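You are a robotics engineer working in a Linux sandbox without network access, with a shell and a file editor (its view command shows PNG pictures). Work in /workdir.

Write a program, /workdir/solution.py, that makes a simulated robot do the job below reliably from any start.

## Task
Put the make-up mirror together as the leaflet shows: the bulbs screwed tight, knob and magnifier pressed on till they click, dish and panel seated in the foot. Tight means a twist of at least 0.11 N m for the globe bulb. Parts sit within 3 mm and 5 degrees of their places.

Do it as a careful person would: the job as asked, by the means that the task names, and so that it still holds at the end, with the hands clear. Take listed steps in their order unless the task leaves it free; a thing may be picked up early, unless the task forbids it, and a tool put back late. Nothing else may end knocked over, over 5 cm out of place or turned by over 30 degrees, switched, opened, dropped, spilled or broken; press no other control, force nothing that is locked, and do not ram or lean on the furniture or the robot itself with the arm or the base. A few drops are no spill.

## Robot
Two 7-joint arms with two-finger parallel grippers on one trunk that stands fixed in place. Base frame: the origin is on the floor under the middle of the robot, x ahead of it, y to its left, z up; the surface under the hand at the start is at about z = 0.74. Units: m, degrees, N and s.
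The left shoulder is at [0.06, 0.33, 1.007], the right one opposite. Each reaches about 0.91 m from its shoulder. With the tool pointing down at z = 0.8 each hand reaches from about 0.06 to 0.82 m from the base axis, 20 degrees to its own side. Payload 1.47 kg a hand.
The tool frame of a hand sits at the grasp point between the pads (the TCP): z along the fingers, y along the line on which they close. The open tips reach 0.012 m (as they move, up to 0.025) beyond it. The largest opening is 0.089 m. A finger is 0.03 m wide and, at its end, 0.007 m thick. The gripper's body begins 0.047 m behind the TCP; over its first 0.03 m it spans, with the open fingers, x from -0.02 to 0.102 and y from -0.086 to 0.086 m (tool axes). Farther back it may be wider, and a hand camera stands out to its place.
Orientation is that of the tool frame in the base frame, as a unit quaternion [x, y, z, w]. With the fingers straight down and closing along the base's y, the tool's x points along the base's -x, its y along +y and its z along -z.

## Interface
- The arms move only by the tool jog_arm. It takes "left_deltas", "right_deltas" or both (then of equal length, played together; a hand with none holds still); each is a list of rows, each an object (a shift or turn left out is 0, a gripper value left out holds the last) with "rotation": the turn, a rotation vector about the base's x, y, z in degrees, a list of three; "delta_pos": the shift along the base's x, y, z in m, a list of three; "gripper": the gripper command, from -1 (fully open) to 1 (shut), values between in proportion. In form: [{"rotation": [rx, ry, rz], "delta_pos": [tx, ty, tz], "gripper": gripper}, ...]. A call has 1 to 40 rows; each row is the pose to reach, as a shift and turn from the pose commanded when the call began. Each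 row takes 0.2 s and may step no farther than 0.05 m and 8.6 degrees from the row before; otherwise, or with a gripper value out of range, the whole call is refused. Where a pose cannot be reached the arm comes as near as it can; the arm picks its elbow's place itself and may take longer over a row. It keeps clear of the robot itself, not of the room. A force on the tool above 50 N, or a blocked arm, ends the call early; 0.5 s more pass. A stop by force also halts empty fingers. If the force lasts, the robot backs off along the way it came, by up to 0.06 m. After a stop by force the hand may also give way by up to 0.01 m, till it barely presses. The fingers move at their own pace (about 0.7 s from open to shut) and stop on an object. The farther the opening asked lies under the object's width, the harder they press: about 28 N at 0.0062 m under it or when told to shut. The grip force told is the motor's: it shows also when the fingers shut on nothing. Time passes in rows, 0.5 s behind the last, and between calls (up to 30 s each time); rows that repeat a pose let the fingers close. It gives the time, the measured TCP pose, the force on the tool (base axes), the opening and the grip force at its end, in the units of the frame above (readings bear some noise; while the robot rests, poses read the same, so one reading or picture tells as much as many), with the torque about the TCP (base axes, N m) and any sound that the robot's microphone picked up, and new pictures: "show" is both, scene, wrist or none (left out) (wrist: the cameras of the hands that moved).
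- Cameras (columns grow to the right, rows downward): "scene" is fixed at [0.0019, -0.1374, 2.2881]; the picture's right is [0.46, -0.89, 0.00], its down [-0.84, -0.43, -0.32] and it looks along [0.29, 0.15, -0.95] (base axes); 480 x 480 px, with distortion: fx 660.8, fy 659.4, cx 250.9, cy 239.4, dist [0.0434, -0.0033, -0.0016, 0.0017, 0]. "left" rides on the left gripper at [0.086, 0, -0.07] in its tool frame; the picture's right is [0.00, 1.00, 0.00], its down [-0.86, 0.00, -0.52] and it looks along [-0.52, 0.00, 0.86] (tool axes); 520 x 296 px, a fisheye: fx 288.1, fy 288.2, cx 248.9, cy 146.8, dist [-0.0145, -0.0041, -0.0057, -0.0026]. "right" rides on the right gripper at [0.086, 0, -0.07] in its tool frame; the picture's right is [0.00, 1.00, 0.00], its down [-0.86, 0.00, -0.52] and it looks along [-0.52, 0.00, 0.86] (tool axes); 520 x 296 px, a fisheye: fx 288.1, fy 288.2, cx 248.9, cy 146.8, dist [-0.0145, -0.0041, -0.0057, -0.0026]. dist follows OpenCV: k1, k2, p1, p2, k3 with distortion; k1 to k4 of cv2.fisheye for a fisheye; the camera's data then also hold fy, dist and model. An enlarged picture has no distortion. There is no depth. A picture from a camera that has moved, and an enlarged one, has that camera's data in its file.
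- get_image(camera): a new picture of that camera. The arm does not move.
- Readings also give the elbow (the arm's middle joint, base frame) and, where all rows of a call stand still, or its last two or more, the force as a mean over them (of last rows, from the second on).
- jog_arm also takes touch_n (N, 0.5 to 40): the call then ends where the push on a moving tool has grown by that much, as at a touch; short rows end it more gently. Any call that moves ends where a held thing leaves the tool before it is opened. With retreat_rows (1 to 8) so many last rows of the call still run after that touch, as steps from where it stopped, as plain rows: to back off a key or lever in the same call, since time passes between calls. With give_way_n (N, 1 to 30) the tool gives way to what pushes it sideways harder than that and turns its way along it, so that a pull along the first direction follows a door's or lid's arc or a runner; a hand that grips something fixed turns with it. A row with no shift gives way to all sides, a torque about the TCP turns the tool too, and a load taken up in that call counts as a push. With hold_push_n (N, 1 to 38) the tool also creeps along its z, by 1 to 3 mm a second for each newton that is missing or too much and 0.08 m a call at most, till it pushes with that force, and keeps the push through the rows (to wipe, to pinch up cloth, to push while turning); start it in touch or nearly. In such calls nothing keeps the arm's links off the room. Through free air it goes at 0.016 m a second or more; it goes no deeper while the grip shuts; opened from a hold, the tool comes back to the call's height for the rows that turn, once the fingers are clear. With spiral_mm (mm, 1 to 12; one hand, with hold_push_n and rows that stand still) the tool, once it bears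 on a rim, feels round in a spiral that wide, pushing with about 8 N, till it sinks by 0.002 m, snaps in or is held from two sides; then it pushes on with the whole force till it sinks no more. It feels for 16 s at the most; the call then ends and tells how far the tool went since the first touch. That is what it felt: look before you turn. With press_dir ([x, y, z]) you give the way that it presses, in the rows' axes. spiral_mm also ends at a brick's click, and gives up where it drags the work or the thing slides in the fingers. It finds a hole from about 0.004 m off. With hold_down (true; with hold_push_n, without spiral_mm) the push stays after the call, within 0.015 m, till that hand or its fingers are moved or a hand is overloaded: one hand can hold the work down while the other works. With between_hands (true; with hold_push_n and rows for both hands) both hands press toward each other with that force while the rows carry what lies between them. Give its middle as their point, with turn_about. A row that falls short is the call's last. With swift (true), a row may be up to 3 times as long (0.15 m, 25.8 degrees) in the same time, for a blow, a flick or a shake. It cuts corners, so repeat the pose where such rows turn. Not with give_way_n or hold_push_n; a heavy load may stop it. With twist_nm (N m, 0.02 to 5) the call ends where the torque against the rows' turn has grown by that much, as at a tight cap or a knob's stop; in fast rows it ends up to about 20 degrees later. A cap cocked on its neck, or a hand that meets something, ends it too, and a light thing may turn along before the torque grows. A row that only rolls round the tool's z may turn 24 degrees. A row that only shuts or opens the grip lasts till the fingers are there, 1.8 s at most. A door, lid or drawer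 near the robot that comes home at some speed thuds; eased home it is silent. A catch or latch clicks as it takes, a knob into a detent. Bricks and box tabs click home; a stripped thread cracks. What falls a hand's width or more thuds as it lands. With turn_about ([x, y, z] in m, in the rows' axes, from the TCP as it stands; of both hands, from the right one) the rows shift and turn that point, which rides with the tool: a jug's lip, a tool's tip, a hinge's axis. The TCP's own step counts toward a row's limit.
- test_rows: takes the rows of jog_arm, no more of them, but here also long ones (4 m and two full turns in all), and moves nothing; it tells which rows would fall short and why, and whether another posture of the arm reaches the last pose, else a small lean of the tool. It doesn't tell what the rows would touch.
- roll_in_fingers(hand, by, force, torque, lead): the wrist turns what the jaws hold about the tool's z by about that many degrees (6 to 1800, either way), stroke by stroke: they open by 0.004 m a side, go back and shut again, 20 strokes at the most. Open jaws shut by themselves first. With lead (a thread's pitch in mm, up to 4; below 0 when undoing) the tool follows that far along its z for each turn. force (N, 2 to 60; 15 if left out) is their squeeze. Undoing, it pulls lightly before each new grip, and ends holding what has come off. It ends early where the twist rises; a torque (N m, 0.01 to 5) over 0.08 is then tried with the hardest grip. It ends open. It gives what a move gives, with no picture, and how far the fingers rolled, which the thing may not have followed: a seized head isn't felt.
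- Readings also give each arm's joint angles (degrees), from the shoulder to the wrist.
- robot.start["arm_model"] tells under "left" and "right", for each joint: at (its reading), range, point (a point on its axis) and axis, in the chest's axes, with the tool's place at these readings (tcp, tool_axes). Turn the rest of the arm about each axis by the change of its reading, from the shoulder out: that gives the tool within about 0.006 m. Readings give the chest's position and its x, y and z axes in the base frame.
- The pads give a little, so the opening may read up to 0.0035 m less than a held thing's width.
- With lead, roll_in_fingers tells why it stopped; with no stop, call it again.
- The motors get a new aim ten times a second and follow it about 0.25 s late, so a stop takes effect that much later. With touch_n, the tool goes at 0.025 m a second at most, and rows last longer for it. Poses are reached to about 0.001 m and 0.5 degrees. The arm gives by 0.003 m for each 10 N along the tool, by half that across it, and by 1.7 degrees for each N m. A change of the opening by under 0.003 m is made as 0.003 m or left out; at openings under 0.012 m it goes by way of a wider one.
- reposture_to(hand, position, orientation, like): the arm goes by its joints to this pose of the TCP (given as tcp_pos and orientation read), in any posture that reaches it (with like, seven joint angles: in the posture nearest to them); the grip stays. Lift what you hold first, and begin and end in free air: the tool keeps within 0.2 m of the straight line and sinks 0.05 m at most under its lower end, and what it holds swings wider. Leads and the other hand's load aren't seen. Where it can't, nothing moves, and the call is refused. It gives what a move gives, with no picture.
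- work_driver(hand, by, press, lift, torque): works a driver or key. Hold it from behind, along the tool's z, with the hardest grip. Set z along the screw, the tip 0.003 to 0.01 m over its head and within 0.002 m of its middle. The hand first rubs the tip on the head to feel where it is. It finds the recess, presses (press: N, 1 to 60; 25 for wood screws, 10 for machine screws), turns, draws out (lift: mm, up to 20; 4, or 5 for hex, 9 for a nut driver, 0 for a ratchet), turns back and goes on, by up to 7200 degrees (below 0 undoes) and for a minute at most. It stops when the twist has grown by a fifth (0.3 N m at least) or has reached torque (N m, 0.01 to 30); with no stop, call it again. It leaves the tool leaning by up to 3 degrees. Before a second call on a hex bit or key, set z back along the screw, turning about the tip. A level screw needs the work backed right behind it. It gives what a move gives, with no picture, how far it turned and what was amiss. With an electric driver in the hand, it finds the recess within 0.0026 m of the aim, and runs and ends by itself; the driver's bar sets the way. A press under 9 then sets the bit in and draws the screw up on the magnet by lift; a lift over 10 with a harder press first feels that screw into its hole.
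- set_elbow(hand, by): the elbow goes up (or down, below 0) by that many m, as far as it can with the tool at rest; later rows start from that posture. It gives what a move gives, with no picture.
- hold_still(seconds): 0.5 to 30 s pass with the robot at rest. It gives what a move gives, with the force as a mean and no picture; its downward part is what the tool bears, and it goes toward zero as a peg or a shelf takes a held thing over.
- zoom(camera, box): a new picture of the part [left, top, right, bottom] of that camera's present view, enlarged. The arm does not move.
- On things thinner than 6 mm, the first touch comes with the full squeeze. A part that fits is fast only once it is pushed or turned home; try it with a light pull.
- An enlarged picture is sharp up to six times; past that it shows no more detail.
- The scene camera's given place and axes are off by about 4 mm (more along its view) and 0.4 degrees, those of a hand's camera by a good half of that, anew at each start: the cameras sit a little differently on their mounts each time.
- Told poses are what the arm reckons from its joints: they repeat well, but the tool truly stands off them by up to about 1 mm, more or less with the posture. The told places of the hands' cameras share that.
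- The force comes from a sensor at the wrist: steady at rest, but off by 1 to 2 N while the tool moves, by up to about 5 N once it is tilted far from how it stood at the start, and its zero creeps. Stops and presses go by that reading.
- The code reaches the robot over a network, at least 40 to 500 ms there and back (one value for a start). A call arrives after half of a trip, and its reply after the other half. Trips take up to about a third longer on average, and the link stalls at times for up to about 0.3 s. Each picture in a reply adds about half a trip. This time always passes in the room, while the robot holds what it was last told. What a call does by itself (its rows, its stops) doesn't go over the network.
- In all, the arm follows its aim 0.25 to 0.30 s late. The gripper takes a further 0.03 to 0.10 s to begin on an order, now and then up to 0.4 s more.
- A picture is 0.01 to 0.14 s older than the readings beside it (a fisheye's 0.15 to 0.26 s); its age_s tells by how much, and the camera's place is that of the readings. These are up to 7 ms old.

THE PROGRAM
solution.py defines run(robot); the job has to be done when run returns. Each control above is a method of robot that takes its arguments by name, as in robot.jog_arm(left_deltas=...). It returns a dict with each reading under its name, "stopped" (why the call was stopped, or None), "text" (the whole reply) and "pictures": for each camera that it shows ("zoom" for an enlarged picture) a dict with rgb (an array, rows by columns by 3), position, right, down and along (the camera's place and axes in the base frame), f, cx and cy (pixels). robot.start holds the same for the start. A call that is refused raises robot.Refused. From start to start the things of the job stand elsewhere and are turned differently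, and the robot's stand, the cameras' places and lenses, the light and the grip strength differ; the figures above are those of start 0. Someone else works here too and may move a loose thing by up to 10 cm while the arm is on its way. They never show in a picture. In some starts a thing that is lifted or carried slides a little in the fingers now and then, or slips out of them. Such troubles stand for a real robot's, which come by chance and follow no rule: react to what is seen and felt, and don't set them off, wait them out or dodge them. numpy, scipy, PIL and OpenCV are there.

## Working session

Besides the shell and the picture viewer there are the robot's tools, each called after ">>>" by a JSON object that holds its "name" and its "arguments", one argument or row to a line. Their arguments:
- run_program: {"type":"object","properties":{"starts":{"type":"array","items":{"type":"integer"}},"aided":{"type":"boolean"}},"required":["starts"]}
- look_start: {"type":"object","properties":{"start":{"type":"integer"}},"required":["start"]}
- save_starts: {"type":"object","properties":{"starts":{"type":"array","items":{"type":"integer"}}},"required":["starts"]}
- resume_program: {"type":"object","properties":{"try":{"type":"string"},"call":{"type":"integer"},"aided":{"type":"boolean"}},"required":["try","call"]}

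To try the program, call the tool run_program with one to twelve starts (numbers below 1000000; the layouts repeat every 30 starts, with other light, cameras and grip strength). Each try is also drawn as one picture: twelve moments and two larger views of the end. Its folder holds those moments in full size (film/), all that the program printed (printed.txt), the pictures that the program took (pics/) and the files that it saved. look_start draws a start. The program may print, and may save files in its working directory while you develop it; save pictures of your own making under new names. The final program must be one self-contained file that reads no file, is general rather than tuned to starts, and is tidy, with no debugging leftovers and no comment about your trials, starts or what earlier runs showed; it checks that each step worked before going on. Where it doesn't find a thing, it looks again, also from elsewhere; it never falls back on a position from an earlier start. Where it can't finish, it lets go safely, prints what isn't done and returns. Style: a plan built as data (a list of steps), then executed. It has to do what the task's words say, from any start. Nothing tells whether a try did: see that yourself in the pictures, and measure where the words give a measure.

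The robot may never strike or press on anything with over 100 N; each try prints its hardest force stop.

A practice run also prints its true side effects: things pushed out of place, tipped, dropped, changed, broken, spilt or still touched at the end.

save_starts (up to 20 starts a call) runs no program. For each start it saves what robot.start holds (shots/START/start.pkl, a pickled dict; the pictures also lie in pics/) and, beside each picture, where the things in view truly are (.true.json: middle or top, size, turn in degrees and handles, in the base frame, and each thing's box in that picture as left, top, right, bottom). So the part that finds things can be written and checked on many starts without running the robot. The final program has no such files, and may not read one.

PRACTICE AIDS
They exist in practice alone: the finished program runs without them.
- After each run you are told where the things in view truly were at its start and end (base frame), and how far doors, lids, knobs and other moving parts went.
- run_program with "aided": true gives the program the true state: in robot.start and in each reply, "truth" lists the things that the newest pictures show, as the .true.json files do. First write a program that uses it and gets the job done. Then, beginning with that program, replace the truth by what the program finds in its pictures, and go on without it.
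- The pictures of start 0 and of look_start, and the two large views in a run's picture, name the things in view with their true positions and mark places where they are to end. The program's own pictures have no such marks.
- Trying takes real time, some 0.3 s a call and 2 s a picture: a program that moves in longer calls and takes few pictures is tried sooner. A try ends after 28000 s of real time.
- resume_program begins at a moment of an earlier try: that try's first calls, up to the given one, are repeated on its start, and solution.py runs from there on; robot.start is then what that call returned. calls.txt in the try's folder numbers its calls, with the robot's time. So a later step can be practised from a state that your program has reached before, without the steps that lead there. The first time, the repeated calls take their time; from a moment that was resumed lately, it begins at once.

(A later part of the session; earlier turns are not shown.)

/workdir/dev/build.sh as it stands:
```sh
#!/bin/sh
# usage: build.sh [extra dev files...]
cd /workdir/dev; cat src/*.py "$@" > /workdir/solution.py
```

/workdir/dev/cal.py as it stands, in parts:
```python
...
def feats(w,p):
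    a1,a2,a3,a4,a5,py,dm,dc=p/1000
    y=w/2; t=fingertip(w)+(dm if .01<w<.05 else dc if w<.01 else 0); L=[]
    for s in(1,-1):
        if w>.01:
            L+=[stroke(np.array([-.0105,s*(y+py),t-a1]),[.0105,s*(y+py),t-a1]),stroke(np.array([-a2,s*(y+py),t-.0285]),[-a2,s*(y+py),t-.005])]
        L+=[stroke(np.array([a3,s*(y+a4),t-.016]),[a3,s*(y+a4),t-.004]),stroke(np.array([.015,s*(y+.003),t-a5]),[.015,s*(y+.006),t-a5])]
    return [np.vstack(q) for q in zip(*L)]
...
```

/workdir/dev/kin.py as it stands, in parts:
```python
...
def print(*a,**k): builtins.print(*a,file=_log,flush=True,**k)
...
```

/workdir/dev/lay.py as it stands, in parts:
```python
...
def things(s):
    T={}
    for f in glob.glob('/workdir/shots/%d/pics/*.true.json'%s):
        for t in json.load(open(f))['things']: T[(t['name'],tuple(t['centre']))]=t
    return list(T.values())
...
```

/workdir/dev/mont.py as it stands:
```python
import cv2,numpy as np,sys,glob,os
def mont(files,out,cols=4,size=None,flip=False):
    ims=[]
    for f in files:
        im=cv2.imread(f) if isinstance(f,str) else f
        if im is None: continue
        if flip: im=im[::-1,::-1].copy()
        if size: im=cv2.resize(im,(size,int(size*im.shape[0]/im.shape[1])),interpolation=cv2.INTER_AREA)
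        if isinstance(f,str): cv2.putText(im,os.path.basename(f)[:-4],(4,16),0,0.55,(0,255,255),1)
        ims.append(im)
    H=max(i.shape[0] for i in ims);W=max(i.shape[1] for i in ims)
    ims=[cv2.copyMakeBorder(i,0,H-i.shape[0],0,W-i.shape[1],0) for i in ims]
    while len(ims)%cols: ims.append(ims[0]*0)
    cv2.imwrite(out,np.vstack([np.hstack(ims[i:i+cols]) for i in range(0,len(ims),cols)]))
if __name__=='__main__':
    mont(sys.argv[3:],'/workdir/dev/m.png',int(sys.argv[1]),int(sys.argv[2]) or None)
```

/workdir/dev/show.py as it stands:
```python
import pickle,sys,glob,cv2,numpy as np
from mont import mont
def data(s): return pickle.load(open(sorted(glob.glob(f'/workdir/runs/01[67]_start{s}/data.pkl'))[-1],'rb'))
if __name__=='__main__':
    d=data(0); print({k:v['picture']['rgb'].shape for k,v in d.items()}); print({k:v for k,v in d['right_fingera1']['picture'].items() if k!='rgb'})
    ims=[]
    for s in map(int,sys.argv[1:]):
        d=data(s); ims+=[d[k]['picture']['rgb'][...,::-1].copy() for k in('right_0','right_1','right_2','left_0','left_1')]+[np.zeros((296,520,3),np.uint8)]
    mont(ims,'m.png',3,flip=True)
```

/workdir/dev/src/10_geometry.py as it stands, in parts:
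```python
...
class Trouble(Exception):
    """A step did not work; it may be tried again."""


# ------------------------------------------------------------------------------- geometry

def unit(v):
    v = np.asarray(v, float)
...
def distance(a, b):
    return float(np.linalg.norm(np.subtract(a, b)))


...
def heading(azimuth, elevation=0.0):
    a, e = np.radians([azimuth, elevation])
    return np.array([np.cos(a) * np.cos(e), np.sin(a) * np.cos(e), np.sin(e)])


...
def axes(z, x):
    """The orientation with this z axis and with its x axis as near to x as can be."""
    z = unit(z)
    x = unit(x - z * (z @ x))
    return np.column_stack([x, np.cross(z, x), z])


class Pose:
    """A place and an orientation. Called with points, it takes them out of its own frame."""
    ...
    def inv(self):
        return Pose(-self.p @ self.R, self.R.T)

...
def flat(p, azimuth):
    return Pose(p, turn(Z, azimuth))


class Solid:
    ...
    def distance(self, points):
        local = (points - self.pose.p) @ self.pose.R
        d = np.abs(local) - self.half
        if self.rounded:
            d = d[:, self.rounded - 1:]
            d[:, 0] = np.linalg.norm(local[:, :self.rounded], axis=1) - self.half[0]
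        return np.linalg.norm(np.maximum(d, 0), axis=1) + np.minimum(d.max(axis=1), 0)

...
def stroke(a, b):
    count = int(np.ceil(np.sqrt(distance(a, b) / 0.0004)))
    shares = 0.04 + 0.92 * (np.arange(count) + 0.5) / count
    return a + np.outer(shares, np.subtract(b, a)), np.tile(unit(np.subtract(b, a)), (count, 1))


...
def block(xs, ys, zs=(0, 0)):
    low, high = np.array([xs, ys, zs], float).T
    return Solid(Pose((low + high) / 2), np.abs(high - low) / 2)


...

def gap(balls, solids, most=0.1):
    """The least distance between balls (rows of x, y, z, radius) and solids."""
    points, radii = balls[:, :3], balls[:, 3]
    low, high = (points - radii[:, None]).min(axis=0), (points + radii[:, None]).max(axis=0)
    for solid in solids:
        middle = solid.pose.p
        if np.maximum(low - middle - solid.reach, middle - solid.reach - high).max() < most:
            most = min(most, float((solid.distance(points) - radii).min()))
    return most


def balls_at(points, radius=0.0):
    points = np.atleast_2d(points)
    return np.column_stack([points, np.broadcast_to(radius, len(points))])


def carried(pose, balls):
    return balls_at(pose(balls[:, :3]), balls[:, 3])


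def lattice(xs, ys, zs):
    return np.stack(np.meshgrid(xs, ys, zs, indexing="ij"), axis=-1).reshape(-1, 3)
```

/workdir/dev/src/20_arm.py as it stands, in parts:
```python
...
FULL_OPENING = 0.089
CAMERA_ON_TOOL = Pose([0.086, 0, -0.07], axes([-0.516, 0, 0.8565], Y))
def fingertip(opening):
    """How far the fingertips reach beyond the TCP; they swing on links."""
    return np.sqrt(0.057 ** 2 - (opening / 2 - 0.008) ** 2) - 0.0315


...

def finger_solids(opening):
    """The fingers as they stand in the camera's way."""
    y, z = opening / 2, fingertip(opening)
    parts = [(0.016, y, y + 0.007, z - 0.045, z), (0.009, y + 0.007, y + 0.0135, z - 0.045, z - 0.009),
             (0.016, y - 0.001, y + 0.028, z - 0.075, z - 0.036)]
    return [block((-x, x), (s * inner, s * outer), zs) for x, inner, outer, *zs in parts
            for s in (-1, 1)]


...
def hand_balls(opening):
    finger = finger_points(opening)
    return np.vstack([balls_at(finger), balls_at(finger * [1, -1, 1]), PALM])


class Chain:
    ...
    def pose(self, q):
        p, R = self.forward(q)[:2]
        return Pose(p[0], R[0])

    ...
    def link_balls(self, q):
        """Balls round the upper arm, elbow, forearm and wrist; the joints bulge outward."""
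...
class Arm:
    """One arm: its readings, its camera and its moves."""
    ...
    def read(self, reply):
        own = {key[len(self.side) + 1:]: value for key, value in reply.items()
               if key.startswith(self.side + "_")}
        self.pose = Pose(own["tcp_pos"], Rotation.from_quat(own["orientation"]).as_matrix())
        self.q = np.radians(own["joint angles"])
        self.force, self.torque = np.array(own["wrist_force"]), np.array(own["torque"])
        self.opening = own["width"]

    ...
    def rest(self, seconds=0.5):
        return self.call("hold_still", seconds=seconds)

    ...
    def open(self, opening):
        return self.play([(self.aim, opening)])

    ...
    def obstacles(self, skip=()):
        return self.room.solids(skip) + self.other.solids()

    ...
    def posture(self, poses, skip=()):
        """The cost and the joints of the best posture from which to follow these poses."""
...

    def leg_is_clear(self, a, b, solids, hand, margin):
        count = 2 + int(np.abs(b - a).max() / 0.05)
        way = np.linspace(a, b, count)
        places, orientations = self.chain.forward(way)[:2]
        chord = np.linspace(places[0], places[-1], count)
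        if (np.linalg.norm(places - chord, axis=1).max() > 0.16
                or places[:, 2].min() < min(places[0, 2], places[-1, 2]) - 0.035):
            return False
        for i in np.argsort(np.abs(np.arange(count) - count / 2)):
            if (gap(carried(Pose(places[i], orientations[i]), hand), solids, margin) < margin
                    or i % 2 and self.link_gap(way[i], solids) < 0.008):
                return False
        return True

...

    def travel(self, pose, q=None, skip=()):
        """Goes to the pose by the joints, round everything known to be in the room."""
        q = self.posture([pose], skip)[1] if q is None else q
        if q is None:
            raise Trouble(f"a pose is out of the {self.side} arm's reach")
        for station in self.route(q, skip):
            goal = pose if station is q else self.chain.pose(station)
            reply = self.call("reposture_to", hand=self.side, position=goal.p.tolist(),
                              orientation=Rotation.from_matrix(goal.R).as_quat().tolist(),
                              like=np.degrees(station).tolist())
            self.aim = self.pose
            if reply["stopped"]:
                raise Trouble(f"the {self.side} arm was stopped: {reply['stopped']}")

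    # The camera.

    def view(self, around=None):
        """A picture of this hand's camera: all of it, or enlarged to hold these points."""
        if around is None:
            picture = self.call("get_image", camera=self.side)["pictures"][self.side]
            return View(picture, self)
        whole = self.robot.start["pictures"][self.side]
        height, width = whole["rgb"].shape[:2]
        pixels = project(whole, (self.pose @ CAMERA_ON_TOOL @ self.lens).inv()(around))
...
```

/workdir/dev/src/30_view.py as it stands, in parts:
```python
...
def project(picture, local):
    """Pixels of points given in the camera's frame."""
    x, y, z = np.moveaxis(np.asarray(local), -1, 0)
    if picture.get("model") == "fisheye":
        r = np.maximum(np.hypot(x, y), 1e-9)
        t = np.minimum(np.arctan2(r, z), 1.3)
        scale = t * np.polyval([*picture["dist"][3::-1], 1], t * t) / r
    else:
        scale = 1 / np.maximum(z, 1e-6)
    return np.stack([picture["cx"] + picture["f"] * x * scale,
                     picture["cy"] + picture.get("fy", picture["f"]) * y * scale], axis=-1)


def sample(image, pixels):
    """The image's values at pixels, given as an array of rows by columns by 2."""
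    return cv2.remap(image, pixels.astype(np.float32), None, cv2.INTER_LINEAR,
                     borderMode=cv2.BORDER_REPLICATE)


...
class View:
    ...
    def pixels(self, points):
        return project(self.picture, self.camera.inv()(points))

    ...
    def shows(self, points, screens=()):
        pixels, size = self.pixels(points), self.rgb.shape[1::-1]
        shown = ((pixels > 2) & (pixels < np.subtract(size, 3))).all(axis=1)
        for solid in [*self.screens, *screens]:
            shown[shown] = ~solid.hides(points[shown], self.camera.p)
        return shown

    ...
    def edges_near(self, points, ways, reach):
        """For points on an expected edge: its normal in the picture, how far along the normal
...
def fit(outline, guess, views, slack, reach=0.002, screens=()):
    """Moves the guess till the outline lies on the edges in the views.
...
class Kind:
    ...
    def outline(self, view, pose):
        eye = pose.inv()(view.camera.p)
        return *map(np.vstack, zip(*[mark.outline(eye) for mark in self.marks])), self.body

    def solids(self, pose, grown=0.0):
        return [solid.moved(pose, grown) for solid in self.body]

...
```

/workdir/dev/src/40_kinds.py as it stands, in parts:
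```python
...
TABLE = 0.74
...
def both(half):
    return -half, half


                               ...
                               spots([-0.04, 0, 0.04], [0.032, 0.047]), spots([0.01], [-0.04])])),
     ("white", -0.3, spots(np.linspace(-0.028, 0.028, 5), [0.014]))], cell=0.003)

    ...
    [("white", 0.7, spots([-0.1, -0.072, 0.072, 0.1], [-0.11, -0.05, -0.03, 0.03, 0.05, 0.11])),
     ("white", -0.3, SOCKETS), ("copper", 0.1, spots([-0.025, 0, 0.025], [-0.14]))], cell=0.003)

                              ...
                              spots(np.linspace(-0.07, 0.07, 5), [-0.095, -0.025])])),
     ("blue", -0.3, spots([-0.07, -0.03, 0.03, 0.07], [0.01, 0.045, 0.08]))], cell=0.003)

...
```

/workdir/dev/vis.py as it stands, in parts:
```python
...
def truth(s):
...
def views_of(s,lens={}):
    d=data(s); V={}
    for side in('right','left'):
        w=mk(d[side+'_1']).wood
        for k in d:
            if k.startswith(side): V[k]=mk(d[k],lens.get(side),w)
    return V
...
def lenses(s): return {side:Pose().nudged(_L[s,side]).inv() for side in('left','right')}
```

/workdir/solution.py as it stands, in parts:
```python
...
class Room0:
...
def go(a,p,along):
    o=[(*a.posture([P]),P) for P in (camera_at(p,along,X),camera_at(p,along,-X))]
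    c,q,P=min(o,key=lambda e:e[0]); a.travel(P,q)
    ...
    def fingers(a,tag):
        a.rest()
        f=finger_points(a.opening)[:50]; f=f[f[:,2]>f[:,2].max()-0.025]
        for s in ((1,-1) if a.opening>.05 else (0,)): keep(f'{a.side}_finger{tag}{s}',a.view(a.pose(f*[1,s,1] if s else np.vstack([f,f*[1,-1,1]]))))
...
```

```bash
cd /workdir/dev; cat > t3.py <<'E'
from cal import *
p=np.array([.88,15.05,15.61,7.04,1.4,.08,0,0]); D=[]
for s in range(20):
    V=views_of(s,lenses(s))
    for side in('right','left'):
        v=V[side+'_1']; P,T=feats(v.opening,p); P=v.tool(P);T=T@v.tool.R.T
        n,off,cl,_=v.edges_near(P,T,.0006)
        # outward sign for a blur bias term
        out=np.sign(((sample(v.tones,(v.pixels(P)+2*n)[None])-sample(v.tones,(v.pixels(P)-2*n)[None]))[0,:,0]))
        A=np.column_stack([n,out]); D.append(np.linalg.lstsq(A*cl[:,None],off*cl,rcond=None)[0])
print(np.mean(D,0),np.std(D,0))
E
python3 t3.py
```

```text
[-0.49 -0.44 -0.2 ] [0.08 0.11 0.12]
```

```bash
cd /workdir/dev; python3 - <<'E'
s=open('src/30_view.py').read()
s=s.replace('''    return np.stack([picture["cx"] + picture["f"] * x * scale,
                     picture["cy"] + picture.get("fy", picture["f"]) * y * scale], axis=-1)''','''    return np.stack([picture["cx"] + picture["f"] * x * scale,
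                     picture["cy"] + picture.get("fy", picture["f"]) * y * scale], axis=-1) - 0.5''')
open('src/30_view.py','w').write(s)
E
python3 cal2.py | tail -3 | sed 's/np.float64//g'; cat > dims.py <<'E'
from vis import *
import collections
R=collections.defaultdict(list); E=collections.defaultdict(list)
for s in range(20):
    V=views_of(s,lenses(s)); T=truth(s)
    for K,keys in((FOOT,['right_0','right_2','left_0']),(PANEL,['right_2','left_0']),(TRAY,['right_0','right_1']),(KNOB,['right_0','right_1']),(DISH,['right_0','right_1']),(MAGNIFIER,['right_0','right_1'])):
        for k in keys:
            v=V[k]; f=fit(K.outline,T[K.name],[v],[.01,.01,0,0,0,5*(K.period>0)],reach=.003)
            if f.seen<.75 or f.match<.4: continue
            E[K.name].append(np.r_[1000*(f.pose.p-T[K.name].p)[:2],f.match])
            for i,m in enumerate(K.marks):
                P,W=m.outline(f.pose.inv()(v.camera.p)); ok=v.shows(f.pose(P),K.solids(f.pose))
                if ok.sum()<6: continue
                P,W=P[ok],W[ok]; O=np.cross(W,Z); O[np.abs(W[:,2])>.5]=0; O*=np.sign(((P-m.pose.p)*O).sum(1))[:,None]
                n,off,cl,_=v.edges_near(f.pose(P),W@f.pose.R.T,.002); g=((v.pixels(f.pose(P+1e-3*O))-v.pixels(f.pose(P)))*n).sum(1)
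                for pp,o,a,b,c in zip(P,O,off,g,cl):
                    if c>.5 and abs(b)>.2: R[K.name,min(i,3),('%+d%+d'%(o[0],o[1]) if not m.rounded else 'z%.0f'%(pp[2]*1000))].append(a/b)
for k,e in sorted(R.items()): print(k,len(e),np.percentile(e,[15,50,85]))
for k,e in E.items(): print(k,np.median(e,0),np.std(e,0))
E
python3 dims.py
```

```text
{'padtip': (0.92), 'padfar': (15.03), 'outx': (15.64), 'outy': (7.03), 'tipz': (1.41), 'pady': (0.08), 'dmid': (-0.07), 'dclosed': (0.0)} [0.18 0.55]
[-0.62 -0.24 -1.3  -0.06 -0.04  0.02] [1.48 1.23 2.65 0.22 0.21 0.14]
[0.36 0.1  0.1  0.01 0.34 0.   0.02 0.1  0.24 0.33 0.08 0.04 0.02]
('dish', 0, '+0+1') 439 [-1.44 -0.49  0.53]
('dish', 0, '+0-1') 436 [-1.51 -0.36  0.45]
('dish', 0, '+1+0') 351 [-2.06 -0.46  0.64]
('dish', 0, '-1+0') 367 [-1.43 -0.22  0.59]
('foot', 0, '+0+1') 1092 [-0.06  0.13  0.38]
('foot', 0, '+0-1') 1077 [-0.16  0.04  0.27]
('foot', 0, '+1+0') 735 [-0.22  0.09  0.5 ]
('foot', 0, '-1+0') 817 [-0.39 -0.02  0.35]
('foot', 1, '+0+1') 697 [-0.68 -0.34 -0.07]
('foot', 1, '+0-1') 696 [-0.42 -0.13  0.11]
('foot', 1, '+1+0') 289 [-0.9  -0.55 -0.21]
('foot', 1, '-1+0') 300 [-0.84 -0.49 -0.3 ]
('foot', 2, '+0+1') 589 [-0.15  0.13  0.41]
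('foot', 2, '+0-1') 596 [-0.32  0.01  0.32]
('foot', 2, '+1+0') 500 [-0.22  0.05  0.29]
('foot', 2, '-1+0') 494 [0.   0.25 0.55]
('knob', 0, 'z-17') 567 [-1.59 -0.63 -0.12]
('knob', 0, 'z0') 1150 [-1.27 -0.51  0.09]
('magnifier', 0, 'z0') 1795 [-2.39  0.16  1.04]
('magnifier', 1, 'z0') 1686 [-0.8  -0.31  1.69]
('panel', 0, '+0+1') 750 [-1.33 -0.94 -0.48]
('panel', 0, '+0-1') 888 [-0.74 -0.39  0.13]
('panel', 0, '+1+0') 859 [-0.71 -0.31  0.11]
('panel', 0, '-1+0') 905 [-0.91 -0.52  0.01]
('panel', 1, '+0+1') 610 [-0.99 -0.36  0.08]
('panel', 1, '+0-1') 666 [-0.81 -0.4  -0.11]
('panel', 1, '+1+0') 845 [-0.77 -0.37 -0.04]
('panel', 1, '-1+0') 885 [-0.65 -0.27  0.18]
('panel', 2, '+0-1') 494 [-1.68 -0.38  1.  ]
('panel', 2, '+1+0') 278 [-1.51 -0.21  0.63]
('panel', 2, '-1+0') 280 [-1.46 -0.96 -0.17]
('panel', 3, 'z0') 7708 [-1.1  -0.43  0.09]
('tray', 0, '+0+1') 605 [-4.96 -4.41 -3.73]
('tray', 0, '+0-1') 717 [-0.97 -0.33  0.1 ]
('tray', 0, '+1+0') 672 [-4.72 -3.79 -1.59]
('tray', 0, '-1+0') 633 [-2.51 -0.17  0.24]
('tray', 1, '+0+1') 492 [-0.79 -0.09  4.8 ]
('tray', 1, '+0-1') 630 [-0.33 -0.02  0.39]
('tray', 1, '+1+0') 411 [-0.11  0.68  1.92]
('tray', 1, '-1+0') 480 [-1.22 -0.    0.81]
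foot [ 0.47 -0.31  0.95] [0.99 1.01 0.01]
panel [-0.14 -0.37  0.95] [1.24 0.99 0.02]
tray [-0.77 -0.53  0.6 ] [1.19 0.9  0.05]
knob [-0.03 -0.49  0.89] [1.12 0.81 0.04]
dish [-0.97 -0.93  0.84] [1.69 1.55 0.13]
magnifier [-0.25 -0.79  0.79] [1.47 0.73 0.12]
```

```bash
cd /workdir/dev; python3 - <<'E'
from lay import things
for s in (0,2):
  for t in things(s):
    if s==0 or 'panel' in t['name'] or 'leaf' in t['name']: print({k:v for k,v in t.items() if k not in('box',)})
E
ls ../runs/00[2-9]*/pics/*zoom.png ../runs/01[0-4]*/pics/*zoom.png | awk -F/ '{print $3}' | uniq -c
```

```text
{'name': 'mirror foot', 'centre': [0.395, 0.127, 0.762], 'size': [0.2, 0.114, 0.044], 'yaw': -104.0, 'tilt': 0, 'foot_top_z': [0.74, 0.784]}
{'name': 'mirror panel', 'centre': [0.377, 0.424, 0.782], 'size': [0.22, 0.268, 0.025], 'yaw': -68.0, 'tilt': 0, 'foot_top_z': [0.77, 0.795]}
{'name': 'pink ring dish', 'centre': [0.362, -0.177, 0.756], 'size': [0.052, 0.034, 0.024], 'yaw': 0.0, 'tilt': 0, 'foot_top_z': [0.744, 0.768]}
{'name': 'globe bulb', 'centre': [0.312, -0.049, 0.771], 'size': [0.033, 0.033, 0.049], 'yaw': 90.0, 'tilt': 0, 'foot_top_z': [0.747, 0.796]}
{'name': 'globe bulb', 'centre': [0.374, -0.049, 0.771], 'size': [0.033, 0.033, 0.049], 'yaw': 90.0, 'tilt': 0, 'foot_top_z': [0.747, 0.796]}
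{'name': 'globe bulb', 'centre': [0.436, -0.049, 0.771], 'size': [0.033, 0.033, 0.049], 'yaw': 90.0, 'tilt': 0, 'foot_top_z': [0.747, 0.796]}
{'name': 'globe bulb', 'centre': [0.539, -0.135, 0.756], 'size': [0.033, 0.033, 0.049], 'yaw': 175.0, 'tilt': 90, 'foot_top_z': [0.74, 0.773]}
{'name': 'globe bulb', 'centre': [0.433, -0.317, 0.756], 'size': [0.033, 0.033, 0.049], 'yaw': -161.0, 'tilt': 90, 'foot_top_z': [0.74, 0.773]}
{'name': 'globe bulb', 'centre': [0.436, -0.106, 0.771], 'size': [0.033, 0.033, 0.049], 'yaw': 90.0, 'tilt': 0, 'foot_top_z': [0.747, 0.796]}
{'name': 'dimmer knob', 'centre': [0.296, -0.177, 0.752], 'size': [0.025, 0.025, 0.017], 'yaw': 90.0, 'tilt': 0, 'foot_top_z': [0.744, 0.761]}
{'name': 'round magnifier', 'centre': [0.449, -0.189, 0.751], 'size': [0.052, 0.052, 0.014], 'yaw': -53.0, 'tilt': 0, 'foot_top_z': [0.744, 0.758]}
{'name': 'mirror leaflet', 'centre': [0.73, 0.202, 0.873], 'size': [0.42, 0.193, 0.265], 'yaw': -85.0, 'tilt': 0, 'foot_top_z': [0.74, 1.005]}
{'name': 'blue parts tray', 'centre': [0.374, -0.121, 0.749], 'size': [0.215, 0.23, 0.018], 'yaw': -90.0, 'tilt': 0, 'foot_top_z': [0.74, 0.758]}
{'name': 'foam mirror rest', 'centre': [0.39, 0.43, 0.755], 'size': [0.14, 0.18, 0.03], 'yaw': -68.0, 'tilt': 0, 'foot_top_z': [0.74, 0.77]}
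{'name': 'mirror panel', 'centre': [0.425, 0.371, 0.782], 'size': [0.22, 0.268, 0.025], 'yaw': -92.0, 'tilt': 0, 'foot_top_z': [0.77, 0.795]}
{'name': 'mirror leaflet', 'centre': [0.715, 0.177, 0.873], 'size': [0.42, 0.193, 0.265], 'yaw': -96.0, 'tilt': 0, 'foot_top_z': [0.74, 1.005]}
     12 003_start0
     23 004_start0
     64 005_start0
      7 006_start0
      4 008_start0
      3 009_start0
      2 010_start0
      2 011_start0
      6 012_start0
      5 013_start0
```

```bash
cd /workdir; for r in 007 010 011 014; do echo "=== $r"; sed -n '/^def run/,$p' runs/${r}_start0/solution.py | cut -c1-220; done; tail -n 30 runs/014_start0/printed.txt | cut -c1-200
```

```text
=== 007
def run(robot):
    a=R(robot); h='right'
    Rf=rot([0,0,1],-103.6); F=np.array([0.3952,0.1265,0.774])
    goto(a,'left',[0.4,0.5,1.05],tilt(180,0))
    Rm=tilt(180,0)
    goto(a,h,[0.296,-0.177,0.86],Rm); grip(a,h,0.045)
    a.move(h,[0.296,-0.177,0.7745]); grip(a,h,0)
    a.move(h,[0.296,-0.177,0.86])
    S=F+Rf@[0.036,-0.030,0]
    goto(a,h,S+[0,0,0.1],Rm); a.move(h,S+[0,0,0.046])
    a.move(h,S+[0,0,0.026],step=.002,touch_n=5)
    for f in (18,24,28,32,35,38):
        a.call('jog_arm',right_deltas=[{}]*8,hold_push_n=f); rep(a,h,'push %d'%f)
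        if 'click' in a.last['text']: break
    a.cmd[h]=a.pose(h)
    grip(a,h,0.045); a.move(h,S+[0,0,0.1]); truth(a,'knob')
    # foot to the work place
    Rd=tilt(-103.6,0); S=F+Rf@[0,0.0387,0]
    goto(a,h,S+[0,0,0.1],Rd);grip(a,h,0.043); a.move(h,S+[0,0,0.04]); a.move(h,S+[0,0,0.0185],step=.004,touch_n=5)
    grip(a,h,0); a.move(h,S+[0,0,0.034],step=.005)
    F=np.array([0.47,0.12,0.774]);Rf=rot([0,0,1],-90); S=F+Rf@[0,0.0387,0]
    a.move(h,S+[0,0,0.034],tilt(-90,0),step=.015,astep=4); a.move(h,S+[0,0,0.017],step=.004); rep(a,h,'down'); grip(a,h,0.043); a.move(h,S+[0,0,0.1]); truth(a,'foot')
    goto(a,h,[0.4,-0.2,1.0],tilt(180,0))
    # panel
    h='left'; P=np.array([0.3905,0.4287,0.778]); Rp=rot([0,0,1],-67.9)
    al=np.radians(30); Rm=Rp@frame([np.cos(al),0,-np.sin(al)],[0,1,0])
    E=P+Rp@[-0.11,0.04,0]
    p=E+[0,0,0.009]
    goto(a,h,p-0.08*Rm[:,2]+[0,0,.08],Rm); grip(a,h,0.04)
    a.move(h,p-0.04*Rm[:,2]); a.shot(h,'p0')
    a.move(h,p,step=.005,touch_n=4); rep(a,h,'in'); a.shot(h,'p1'); a.call('get_image',camera='scene')
    al=np.radians(12); Rm=Rp@frame([np.cos(al),0,-np.sin(al)],[0,1,0])
    a.move(h,E+[0,0,0.04],Rm,step=.005,astep=3); rep(a,h,'hook'); a.shot(h,'p2');truth(a,'panel')
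    grip(a,h,0); a.shot(h,'p3');truth(a,'panel')
    Rm=Rp@frame([1,0,0],[0,1,0])
    a.move(h,E+[0,0,0.08],Rm,step=.005,astep=3); a.call('hold_still',seconds=1); rep(a,h,'lift');truth(a,'panel')
    a.move(h,E+[0,0,0.2],step=.02); truth(a,'panel')
    for k in (30,60,90):
        a.move(h,E+[0,0,0.25],rot(Rm[:,2],-k)@Rm,astep=5); a.call('hold_still',seconds=2); rep(a,h,'roll'); truth(a,'panel')
    a.call('hold_still',seconds=20); rep(a,h,'wait'); truth(a,'panel'); a.shot(h,'p4')
=== 010
def run(robot):
    a=R(robot)
    h='left'; P=np.array([0.3905,0.4287,0.770]); Rp=rot([0,0,1],-67.9)
    W=0.054; D=0.035
    def pose(E,al,w,dz=0):
        al=np.radians(al); Rm=Rp@frame([np.cos(al),0,-np.sin(al)],[0,1,0]); up=Rm[:,1]*np.sign(Rm[2,1])
        return E+up*(w/2+dz)+Rm[:,2]*(D-tip(w)),Rm
    E=P+Rp@[-0.11,0.04,0]
    p,Rm=pose(E,35,W,-0.001)
    goto(a,h,p-0.08*Rm[:,2]+[0,0,.06],Rm); grip(a,h,W)
    a.move(h,p-0.05*Rm[:,2]); 
    a.move(h,p,step=.005,touch_n=4); rep(a,h,'in'); a.shot(h,'p1')
    piv=P+Rp@[0.07,0.04,0]
    Eat=lambda t:piv+Rp@[-.18*np.cos(np.radians(t)),0,.18*np.sin(np.radians(t))]
    for t,al in((3,33),(6,27),(9,21),(13,15)):
        a.move(h,*pose(Eat(t),al,W),step=.005,astep=3); rep(a,h,'hook')
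    truth(a,'panel'); a.shot(h,'p2')
    for w in (0.044,0.034,0.024):
        a.move(h,*pose(Eat(13),15,w),grip=G(w),step=.002); rep(a,h,'close')
    a.move(h,*pose(Eat(13),15,0.018),grip=G(0),step=.002); grip(a,h,0)
    a.shot(h,'p3');truth(a,'panel')
    p,Rm=pose(E+[0,0,0.07],0,0.018)
    a.move(h,p,Rm,step=.005,astep=3); rep(a,h,'lift');truth(a,'panel')
    a.move(h,p+[0,0,0.13],step=.02)
    a.move(h,p+[0,0,0.16],rot(Rm[:,2],90)@Rm,astep=6); rep(a,h,'up'); truth(a,'panel')
    Rm=rot([0,0,1],-90+67.9)@a.cmd[h][1]; a.move(h,[0.484,0.12+0.10,1.0],Rm,step=.03,astep=5); rep(a,h,'over')
    Rr=tilt(45,50,0)
    slot=np.array([0.471+0.014,0.12,0.774])
    goto(a,'right',look_pose(slot+[0,0,.03],0.3,Rr),Rr)
    t=[t for t in truth(a,'panel') if 'panel' in t['name']][0]
    tabw=np.array(t['centre'])+[0.0035,0,-0.134]; tab=tabw-a.cmd[h][0]; print('tab from tool',tab)
    a.move(h,slot+[0,0,0.006]-tab,step=.02); a.call('hold_still',seconds=.5); rep(a,h,'over'); truth(a,'panel'); zoom_on(a,'right',slot,0.06,'tab0'); zoom_on(a,'right',slot+[0,0,.03],0.13,'tab1')
    a.move(h,slot+[0.02,0,0.001]-tab,step=.02)
    for i in range(12):
        a.move(h,a.cmd[h][0]-[0,0,.0015]); rep(a,h,'press')
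    truth(a,'panel')
=== 011
def run(robot):
    a=R(robot); h='left'
    p,Rm=a.pose(h)
    a.move(h,p+[0,0,-0.04],step=.002,touch_n=6); rep(a,h,'in'); truth(a,'panel')
    if a.pose(h)[0][2]>p[2]-0.03:
        a.call('jog_arm',left_deltas=[{}]*3,hold_push_n=10,spiral_mm=3,press_dir=[0,0,-1]); rep(a,h,'spiral'); truth(a,'panel')
        a.cmd[h]=a.pose(h)
    grip(a,h,0.04); truth(a,'panel')
    a.move(h,a.cmd[h][0]+[0,0.06,0.0]); a.move(h,a.cmd[h][0]+[0,0.0,0.14])
    Rt=frame([0,0,-1],[0,1,0])
    goto(a,h,[0.485,0.12,1.08],Rt); a.move(h,[0.485,0.12,1.004]); grip(a,h,0); truth(a,'panel')
    h='right'
    gq(a,h,[0.312,-0.049,0.9],tilt(180,0),[10,-10,30,150,10,60,30]); grip(a,h,0.05)
    a.move(h,[0.312,-0.049,0.7945]); grip(a,h,0); a.move(h,[0.312,-0.049,0.87]); zoom_on(a,h,a.pose(h)[0]-[0,0,.03],0.03,'b0')
    S=np.array([0.476,0.12-0.086,0.894]); Rm=frame([1,0,0],[0,0,1])
    gq(a,h,S-[0.12,0,0],Rm,[39,27,30,135,-116,92,155])
    a.move(h,S-[0.0475+0.015,0,0]); a.call('hold_still',seconds=.5); rep(a,h,'front'); zoom_on(a,h,S-[.01,0,0],0.04,'b1'); truth(a,'')
=== 014
def run(robot):
    a=R(robot); h='right'
    S=np.array([0.476,0.12-0.086,0.896]); R0=frame([1,0,0],[0,0,1]); X=np.array([1.,0,0])
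    def F(tag): r=a.last; print('  ',tag,r['right_tcp_pos'],r['right_wrist_force'],r['right_torque'][0],'STOP' if r['stopped'] else '')
    for roll,off,tl in ((-120,0,0),(-240,0,0),(-60,0,0),(-120,.002,0),(-120,.004,0),(-120,0,6),(-120,0,12)):
        print('trial',roll,off,tl)
        Rt=rot([0,0,1],tl); Rm=Rt@rot(X,roll)@R0
        T=S+[0,0,off]; tcp=lambda d:T+d*X-Rm[:,2]*0.0475
        a.move(h,tcp(-0.008),Rm)
        a.move(h,tcp(0.012),step=.002,touch_n=3); F('touch')
        p=a.cmd[h][0]+0.002*X
        ang=0
        for d in (0,15,30,45):
            a.move(h,p); 
            ang+=d; a.move(h,p,Rt@rot(X,roll+ang)@R0); F('push %d'%ang)
            a.move(h,p-0.005*X); F('pull')
            if a.last['right_wrist_force'][0]>2.5: break
        a.move(h,p-0.002*X); a.move(h,p-0.002*X,Rt@rot(X,roll-20)@R0); a.move(h,p-0.005*X); F('undone')
        if a.last['right_wrist_force'][0]>2.5:
            a.move(h,p-0.004*X,Rt@rot(X,roll-80)@R0); F('undone more')
        a.move(h,p-0.015*X,touch_n=8); F('out'); 
```

```bash
cd /workdir/dev; python3 - <<'E'
s=open('src/10_geometry.py').read()
a=s.index('def gap('); b=s.index('def balls_at(')
s=s[:a]+'''def gaps(balls, solids, most):
    """How near the balls (rows of x, y, z, radius) come to each solid, or most if no nearer."""
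    points, radii = balls[:, :3], balls[:, 3]
    low, high = (points - radii[:, None]).min(axis=0), (points + radii[:, None]).max(axis=0)
    middles = np.array([solid.pose.p for solid in solids])
    reaches = np.array([solid.reach for solid in solids])
    result = np.full(len(solids), most)
    for i in np.flatnonzero((np.maximum(low - middles, middles - high) - reaches).max(axis=1) < most):
        result[i] = min(most, (solids[i].distance(points) - radii).min())
    return result


def gap(balls, solids, most=0.06):
    return gaps(balls, solids, most).min()


'''+s[b:]
open('src/10_geometry.py','w').write(s)

s=open('src/20_arm.py').read()
s=s.replace('''def finger_solids(''','''def finger_edges(opening):
    """The straight edges of the fingers that the camera sees against the room."""
    y, z = opening / 2 + 0.0001, fingertip(opening)
    ends = np.array([[[-0.0105, y, z - 0.0009], [0.0105, y, z - 0.0009]],
                     [[-0.015, y, z - 0.028], [-0.015, y, z - 0.005]],
                     [[0.0156, y + 0.00695, z - 0.016], [0.0156, y + 0.00695, z - 0.004]],
                     [[0.015, y + 0.003, z - 0.0014], [0.015, y + 0.006, z - 0.0014]]])
    return tuple(map(np.vstack, zip(*[stroke(*pair) for pair in (*ends, *ends * [1, -1, 1])])))


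def finger_solids(''')
s=s.replace('''    def leg_is_clear(''','''    def choose(self, options, opening=None, skip=(), margin=0.001):
        """Of options, each a cost and a row of poses, the cheapest that the arm can follow
        without touching anything. Returns its poses and the posture to begin in."""
        hand = np.vstack([hand_balls(self.opening if opening is None else opening), self.load])
        solids, rated, best = self.obstacles(skip), [], (np.inf, None, None)
        for cost, poses in options:
            room = np.min([gaps(carried(pose, hand), solids, 0.012) for pose in poses], axis=0)
            if room.min() > margin:
                rated.append((cost + 3 * ((1 - room / 0.012) ** 2).sum(), poses))
        for cost, poses in sorted(rated, key=lambda option: option[0]):
            if cost < best[0]:
                extra, q = self.posture(poses, skip)
                if cost + extra < best[0]:
                    best = (cost + extra, poses, q)
        if best[1] is None:
            raise NoRoom(f"the {self.side} hand has no room")
        return best[1:]

    def leg_is_clear(''')
s=s.replace("or places[:, 2].min() < min(places[0, 2], places[-1, 2]) - 0.035):","or places[:, 2].min() < min(places[[0, -1], 2].min() - 0.012, TABLE + 0.2)\n                or places[:, 2].min() < places[[0, -1], 2].min() - 0.035):")
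a=s.index('    def travel('); b=s.index('        for station in self.route')
s=s[:a]+'''    def travel(self, pose, q, skip=()):
        """Goes to the pose by the joints, round everything known to be in the room."""
'''+s[b:]
s=s.replace('''    # The camera.
''','''    def go(self, options, opening=None, skip=()):
        """Travels to the beginning of the best of the options and returns its poses."""
        poses, q = self.choose(options, opening, skip)
        self.travel(poses[0], q)
        if opening is not None and abs(opening - self.opening) > 0.002:
            self.open(opening)
        return poses

    # The camera.

    def aim_camera(self, target, places, rolls=(0, 160, 180, 200)):
        """Brings the camera to one of the places, each with its cost, and turns it on the target."""
        self.go([(cost, [Pose(place, axes(target - place, np.cross(target - place, heading(roll))))
                         @ CAMERA_ON_TOOL.inv()]) for cost, place in places for roll in rolls])
        self.rest()

    def calibrate(self):
        """Finds how the camera sits on its mount, from where it sees the hand's own fingers."""
        views = []
        for opening, sides in ((0.033, [[1, -1]]), (FULL_OPENING, [[1], [-1]])):
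            self.open(opening)
            self.rest()
            edges = finger_edges(self.opening)[0]
            views += [self.view(self.pose(edges[np.isin(np.sign(edges[:, 1]), side)]))
                      for side in sides]
        for view in views:
            view.screens = []

        def outline(view, _):
            (points, ways), hand = finger_edges(view.opening), view.told.inv() @ view.tool
            return hand(points), ways @ hand.R.T, []

        told = views[0].told
        found = fit(outline, told, views, [0.002, 0.002, 0.004, 0.25, 0.25, 0.25], reach=0.004)
        if found.match < 0.7:
            raise Trouble(f"the {self.side} camera does not see its fingers clearly")
        self.lens = found.pose.inv() @ told
''')
open('src/20_arm.py','w').write(s)
s=open('src/10_geometry.py').read()
s=s.replace('''it may be tried again."""
''','''it may be tried again."""


class NoRoom(Trouble):
    """None of the ways to do a thing is within reach and clear."""
''')
open('src/10_geometry.py','w').write(s)
s=open('src/40_kinds.py').read()
s=s.replace("[0.014]))], cell=0.003)","[0.014]))], cell=0.004)").replace("[-0.14]))], cell=0.003)","[-0.14]))], cell=0.005)")
s=s.replace("0.08]))], cell=0.003)","0.08]))], cell=0.004, period=360)").replace(", period=360)",")")
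open('src/40_kinds.py','w').write(s)
E
cat > x_close.py <<'E'

import pickle
class Room0:
    def solids(self, skip=()):
        return [block((.22,1.2),(-1,1),(0,.797)), block((-.5,1.2),(-1.5,self.wall),(0,2)), block((.62+self.dx,1),(-.25,.45),(0,1.0))]
def run(robot):
    room=Room0(); L,R=Arm(robot,'left',room),Arm(robot,'right',room); L.other,R.other=R,L; room.dx=0
    B=np.vstack([R.chain.link_balls(R.q),carried(R.pose,hand_balls(R.opening))]); room.wall=min(-.5,(B[:,1]-B[:,3]).min()-.012)
    out={}
    def keep(n,v,a,t=None): out[n]=dict(picture=v.picture,p=v.tool.p,R=v.tool.R,w=v.opening,lens=(a.lens.p,a.lens.R),wood=a.wood,t=t)
    try:
      L.aim_camera(np.array([.45,.36,.74]),[(0,np.array([.33,.36,1.16]))]); L.wood=L.view().wood; L.calibrate()
      R.aim_camera(np.array([.45,-.15,.74]),[(0,np.array([.36,-.15,1.16]))]); r=robot.get_image(camera='right'); R.wood=R.view().wood; R.calibrate()
      T=r['truth']; T=T['things'] if isinstance(T,dict) else T
      T+=[t for t in robot.get_image(camera='left')['truth'] if 'panel' in t['name'] and not any('panel' in u['name'] for u in T)]
      room.dx=[t for t in T if 'tray' in t['name']][0]['centre'][0]-.4
      for i,t in enumerate(T):
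        n=t['name'].split()[-1]; c=np.array(t['centre']); box=c+lattice(both(.03),both(.03),both(.012))
        try:
          if n in('knob','dish','magnifier') or n=='bulb' and t['tilt']<5 and 'standing' not in out:
            R.go([(0,[Pose(c+[0,0,.085],axes(-Z,heading(a)))]) for a in range(0,360,30)]); R.rest(); keep('standing' if n=='bulb' else n,R.view(box),R,t)
          elif n=='bulb' and t['tilt']>=5:
            for k in(0,1):
              az=60+k*170
              R.aim_camera(c,[(0,c+.2*heading(az+d,62)) for d in(0,-20,20)],range(0,360,45)); keep(f'bulb{i}_{k}',R.view(box),R,t)
          elif n=='tray':
            R.aim_camera(c,[(0,c+.27*heading(180,75))]); keep('tray',R.view(),R,t); keep('trayz',R.view(c+lattice([0,.12],[0,.12],[0])),R,t)
          elif n=='panel':
            L.aim_camera(c,[(0,c+.3*heading(180,75))]); keep('panel',L.view(),L,t); P=flat(c,t['yaw']); keep('panelz',L.view(P(lattice([-.04,.12],[-.14,-.03],[0]))),L,t)
        except Trouble as e: print(n,e)
    finally:
      pickle.dump(out,open('data.pkl','wb'))
E
sh build.sh x_close.py; python3 -c "exec(open('/workdir/solution.py').read())"
```

```text
(no output)
```

>>> {"name": "run_program", "arguments": {
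  "starts": [1,4,5,9,14],
  "aided": true
}}

```text
start 1: the program ran to its end; ended at 72 s after 60 calls; force stops 0; side effects: none; picture: runs/018_start1/film.png
truly, at the start (base frame, m): mirror foot middle [0.459, 0.134, 0.762], turned 82.0 degrees; mirror panel middle [0.381, 0.404, 0.782], turned -76.0 degrees; pink ring dish middle [0.549, -0.167, 0.756], turned 111.0 degrees; globe bulb middle [0.383, -0.066, 0.771], turned 98.0 degrees; globe bulb middle [0.445, -0.058, 0.771], turned 98.0 degrees; globe bulb middle [0.506, -0.05, 0.771], turned 98.0 degrees; globe bulb middle [0.485, -0.204, 0.76], turned 96.0 degrees; globe bulb middle [0.55, -0.27, 0.756], turned -100.0 degrees; globe bulb middle [0.371, -0.216, 0.758], turned 85.0 degrees; dimmer knob middle [0.384, -0.194, 0.752], turned 97.0 degrees; round magnifier middle [0.483, -0.301, 0.747], turned 172.0 degrees; blue parts tray middle [0.454, -0.129, 0.749], turned -82.0 degrees; mirror leaflet middle [0.791, 0.174, 0.873], turned -93.0 degrees; foam mirror rest middle [0.395, 0.408, 0.755], turned -76.0 degrees
truly, at the end (base frame, m): mirror foot middle [0.459, 0.134, 0.762], turned 82.0 degrees; mirror panel middle [0.381, 0.404, 0.782], turned -76.0 degrees; pink ring dish middle [0.549, -0.167, 0.756], turned 111.0 degrees; globe bulb middle [0.383, -0.066, 0.771], turned 98.0 degrees; globe bulb middle [0.445, -0.058, 0.771], turned 98.0 degrees; globe bulb middle [0.506, -0.05, 0.771], turned 98.0 degrees; globe bulb middle [0.485, -0.204, 0.76], turned 96.0 degrees; globe bulb middle [0.55, -0.27, 0.756], turned -100.0 degrees; globe bulb middle [0.371, -0.216, 0.758], turned 85.0 degrees; dimmer knob middle [0.384, -0.194, 0.752], turned 97.0 degrees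; round magnifier middle [0.483, -0.301, 0.747], turned 172.0 degrees; blue parts tray middle [0.454, -0.129, 0.749], turned -82.0 degrees; foam mirror rest middle [0.395, 0.408, 0.755], turned -76.0 degrees

start 4: the program ran to its end; ended at 83 s after 61 calls; force stops 0; side effects: none; picture: runs/018_start4/film.png
truly, at the start (base frame, m): mirror foot middle [0.463, 0.131, 0.762], turned -73.0 degrees; mirror panel middle [0.424, 0.408, 0.782], turned -108.0 degrees; pink ring dish middle [0.573, -0.257, 0.752], turned 58.0 degrees; globe bulb middle [0.386, -0.053, 0.771], turned 90.0 degrees; globe bulb middle [0.448, -0.053, 0.771], turned 90.0 degrees; globe bulb middle [0.51, -0.053, 0.771], turned 90.0 degrees; globe bulb middle [0.619, -0.069, 0.754], turned -33.0 degrees; globe bulb middle [0.417, -0.171, 0.761], turned -92.0 degrees; globe bulb middle [0.424, -0.319, 0.757], turned 69.0 degrees; dimmer knob middle [0.37, -0.181, 0.752], turned 90.0 degrees; round magnifier middle [0.514, -0.181, 0.751], turned 90.0 degrees; blue parts tray middle [0.448, -0.125, 0.749], turned -90.0 degrees; mirror leaflet middle [0.764, 0.072, 0.873], turned -80.0 degrees; foam mirror rest middle [0.437, 0.403, 0.755], turned -108.0 degrees
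truly, at the end (base frame, m): mirror foot middle [0.463, 0.131, 0.762], turned -73.0 degrees; mirror panel middle [0.424, 0.408, 0.782], turned -108.0 degrees; pink ring dish middle [0.573, -0.257, 0.752], turned 58.0 degrees; globe bulb middle [0.386, -0.053, 0.771], turned 90.0 degrees; globe bulb middle [0.448, -0.053, 0.771], turned 90.0 degrees; globe bulb middle [0.51, -0.053, 0.771], turned 90.0 degrees; globe bulb middle [0.619, -0.069, 0.754], turned -33.0 degrees; globe bulb middle [0.417, -0.171, 0.761], turned -92.0 degrees; globe bulb middle [0.424, -0.319, 0.757], turned 69.0 degrees; dimmer knob middle [0.37, -0.181, 0.752], turned 90.0 degrees; round magnifier middle [0.514, -0.181, 0.751], turned 90.0 degrees; blue parts tray middle [0.448, -0.125, 0.749], turned -90.0 degrees; foam mirror rest middle [0.437, 0.403, 0.755], turned -108.0 degrees; mirror leaflet middle [0.764, 0.072, 0.873], turned -80.0 degrees

start 5: the program ran to its end; ended at 92 s after 60 calls; force stops 0; side effects: none; picture: runs/018_start5/film.png
truly, at the start (base frame, m): mirror foot middle [0.482, -0.005, 0.762], turned 20.0 degrees; mirror panel middle [0.502, 0.262, 0.782], turned -73.0 degrees; pink ring dish middle [0.646, -0.195, 0.752], turned -32.0 degrees; globe bulb middle [0.436, -0.153, 0.771], turned 90.0 degrees; globe bulb middle [0.498, -0.153, 0.771], turned 90.0 degrees; globe bulb middle [0.56, -0.153, 0.771], turned 90.0 degrees; globe bulb middle [0.472, -0.251, 0.76], turned -37.0 degrees; globe bulb middle [0.492, -0.376, 0.754], turned -99.0 degrees; globe bulb middle [0.41, -0.383, 0.754], turned -93.0 degrees; dimmer knob middle [0.42, -0.281, 0.752], turned 90.0 degrees; round magnifier middle [0.554, -0.409, 0.747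], turned 92.0 degrees; blue parts tray middle [0.498, -0.225, 0.749], turned -90.0 degrees; foam mirror rest middle [0.515, 0.266, 0.755], turned -73.0 degrees; mirror leaflet middle [0.834, -0.016, 0.873], turned -103.0 degrees
truly, at the end (base frame, m): mirror foot middle [0.482, -0.005, 0.762], turned 20.0 degrees; mirror panel middle [0.502, 0.262, 0.782], turned -73.0 degrees; pink ring dish middle [0.646, -0.195, 0.752], turned -32.0 degrees; globe bulb middle [0.436, -0.153, 0.771], turned 90.0 degrees; globe bulb middle [0.498, -0.153, 0.771], turned 90.0 degrees; globe bulb middle [0.56, -0.153, 0.771], turned 90.0 degrees; globe bulb middle [0.472, -0.251, 0.76], turned -37.0 degrees; globe bulb middle [0.492, -0.376, 0.754], turned -99.0 degrees; globe bulb middle [0.41, -0.383, 0.754], turned -93.0 degrees; dimmer knob middle [0.42, -0.281, 0.752], turned 90.0 degrees; round magnifier middle [0.554, -0.409, 0.747], turned 92.0 degrees; blue parts tray middle [0.498, -0.225, 0.749], turned -90.0 degrees; foam mirror rest middle [0.515, 0.266, 0.755], turned -73.0 degrees; mirror leaflet middle [0.834, -0.016, 0.873], turned -103.0 degrees

start 9: the program ran to its end; ended at 75 s after 61 calls; force stops 0; side effects: none; picture: runs/018_start9/film.png
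truly, at the start (base frame, m): mirror foot middle [0.369, 0.09, 0.762], turned -85.0 degrees; mirror panel middle [0.367, 0.348, 0.782], turned -91.0 degrees; pink ring dish middle [0.418, -0.365, 0.752], turned -116.0 degrees; globe bulb middle [0.336, -0.103, 0.771], turned 90.0 degrees; globe bulb middle [0.398, -0.103, 0.771], turned 90.0 degrees; globe bulb middle [0.46, -0.103, 0.771], turned 90.0 degrees; globe bulb middle [0.539, -0.255, 0.756], turned -131.0 degrees; globe bulb middle [0.514, -0.324, 0.756], turned 12.0 degrees; globe bulb middle [0.396, -0.311, 0.754], turned -109.0 degrees; dimmer knob middle [0.32, -0.231, 0.752], turned 90.0 degrees; round magnifier middle [0.41, -0.224, 0.751], turned 97.0 degrees; mirror leaflet middle [0.708, 0.012, 0.873], turned -83.0 degrees; blue parts tray middle [0.398, -0.175, 0.749], turned -90.0 degrees
truly, at the end (base frame, m): mirror foot middle [0.369, 0.09, 0.762], turned -85.0 degrees; mirror panel middle [0.367, 0.348, 0.782], turned -91.0 degrees; pink ring dish middle [0.418, -0.365, 0.752], turned -116.0 degrees; globe bulb middle [0.336, -0.103, 0.771], turned 90.0 degrees; globe bulb middle [0.398, -0.103, 0.771], turned 90.0 degrees; globe bulb middle [0.46, -0.103, 0.771], turned 90.0 degrees; globe bulb middle [0.539, -0.255, 0.756], turned -131.0 degrees; globe bulb middle [0.514, -0.324, 0.756], turned 12.0 degrees; globe bulb middle [0.396, -0.311, 0.754], turned -109.0 degrees; dimmer knob middle [0.32, -0.231, 0.752], turned 90.0 degrees; round magnifier middle [0.41, -0.224, 0.751], turned 97.0 degrees; blue parts tray middle [0.398, -0.175, 0.749], turned -90.0 degrees; foam mirror rest middle [0.381, 0.348, 0.755], turned -91.0 degrees; mirror leaflet middle [0.708, 0.012, 0.873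], turned -83.0 degrees

start 14: the program ran to its end; ended at 56 s after 54 calls; force stops 0; side effects: none; picture: runs/018_start14/film.png
truly, at the start (base frame, m): mirror foot middle [0.53, 0.122, 0.762], turned -46.0 degrees; mirror panel middle [0.561, 0.361, 0.782], turned -91.0 degrees; pink ring dish middle [0.536, -0.181, 0.756], turned 0.0 degrees; globe bulb middle [0.486, -0.053, 0.771], turned 90.0 degrees; globe bulb middle [0.548, -0.053, 0.771], turned 90.0 degrees; globe bulb middle [0.61, -0.053, 0.771], turned 90.0 degrees; globe bulb middle [0.603, -0.286, 0.756], turned 35.0 degrees; globe bulb middle [0.496, -0.317, 0.756], turned -99.0 degrees; globe bulb middle [0.649, -0.115, 0.768], turned 102.0 degrees; dimmer knob middle [0.47, -0.181, 0.752], turned 90.0 degrees; round magnifier middle [0.614, -0.181, 0.751], turned 90.0 degrees; blue parts tray middle [0.548, -0.125, 0.749], turned -90.0 degrees
truly, at the end (base frame, m): mirror foot middle [0.53, 0.122, 0.762], turned -46.0 degrees; mirror panel middle [0.561, 0.361, 0.782], turned -91.0 degrees; pink ring dish middle [0.536, -0.181, 0.756], turned 0.0 degrees; globe bulb middle [0.486, -0.053, 0.771], turned 90.0 degrees; globe bulb middle [0.548, -0.053, 0.771], turned 90.0 degrees; globe bulb middle [0.61, -0.053, 0.771], turned 90.0 degrees; globe bulb middle [0.603, -0.286, 0.756], turned 35.0 degrees; globe bulb middle [0.496, -0.317, 0.756], turned -99.0 degrees; globe bulb middle [0.649, -0.115, 0.768], turned 102.0 degrees; dimmer knob middle [0.47, -0.181, 0.752], turned 90.0 degrees; round magnifier middle [0.614, -0.181, 0.751], turned 90.0 degrees; blue parts tray middle [0.548, -0.125, 0.749], turned -90.0 degrees; foam mirror rest middle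 [0.575, 0.361, 0.755], turned -91.0 degrees; mirror leaflet middle [0.889, 0.059, 0.873], turned -76.0 degrees
```

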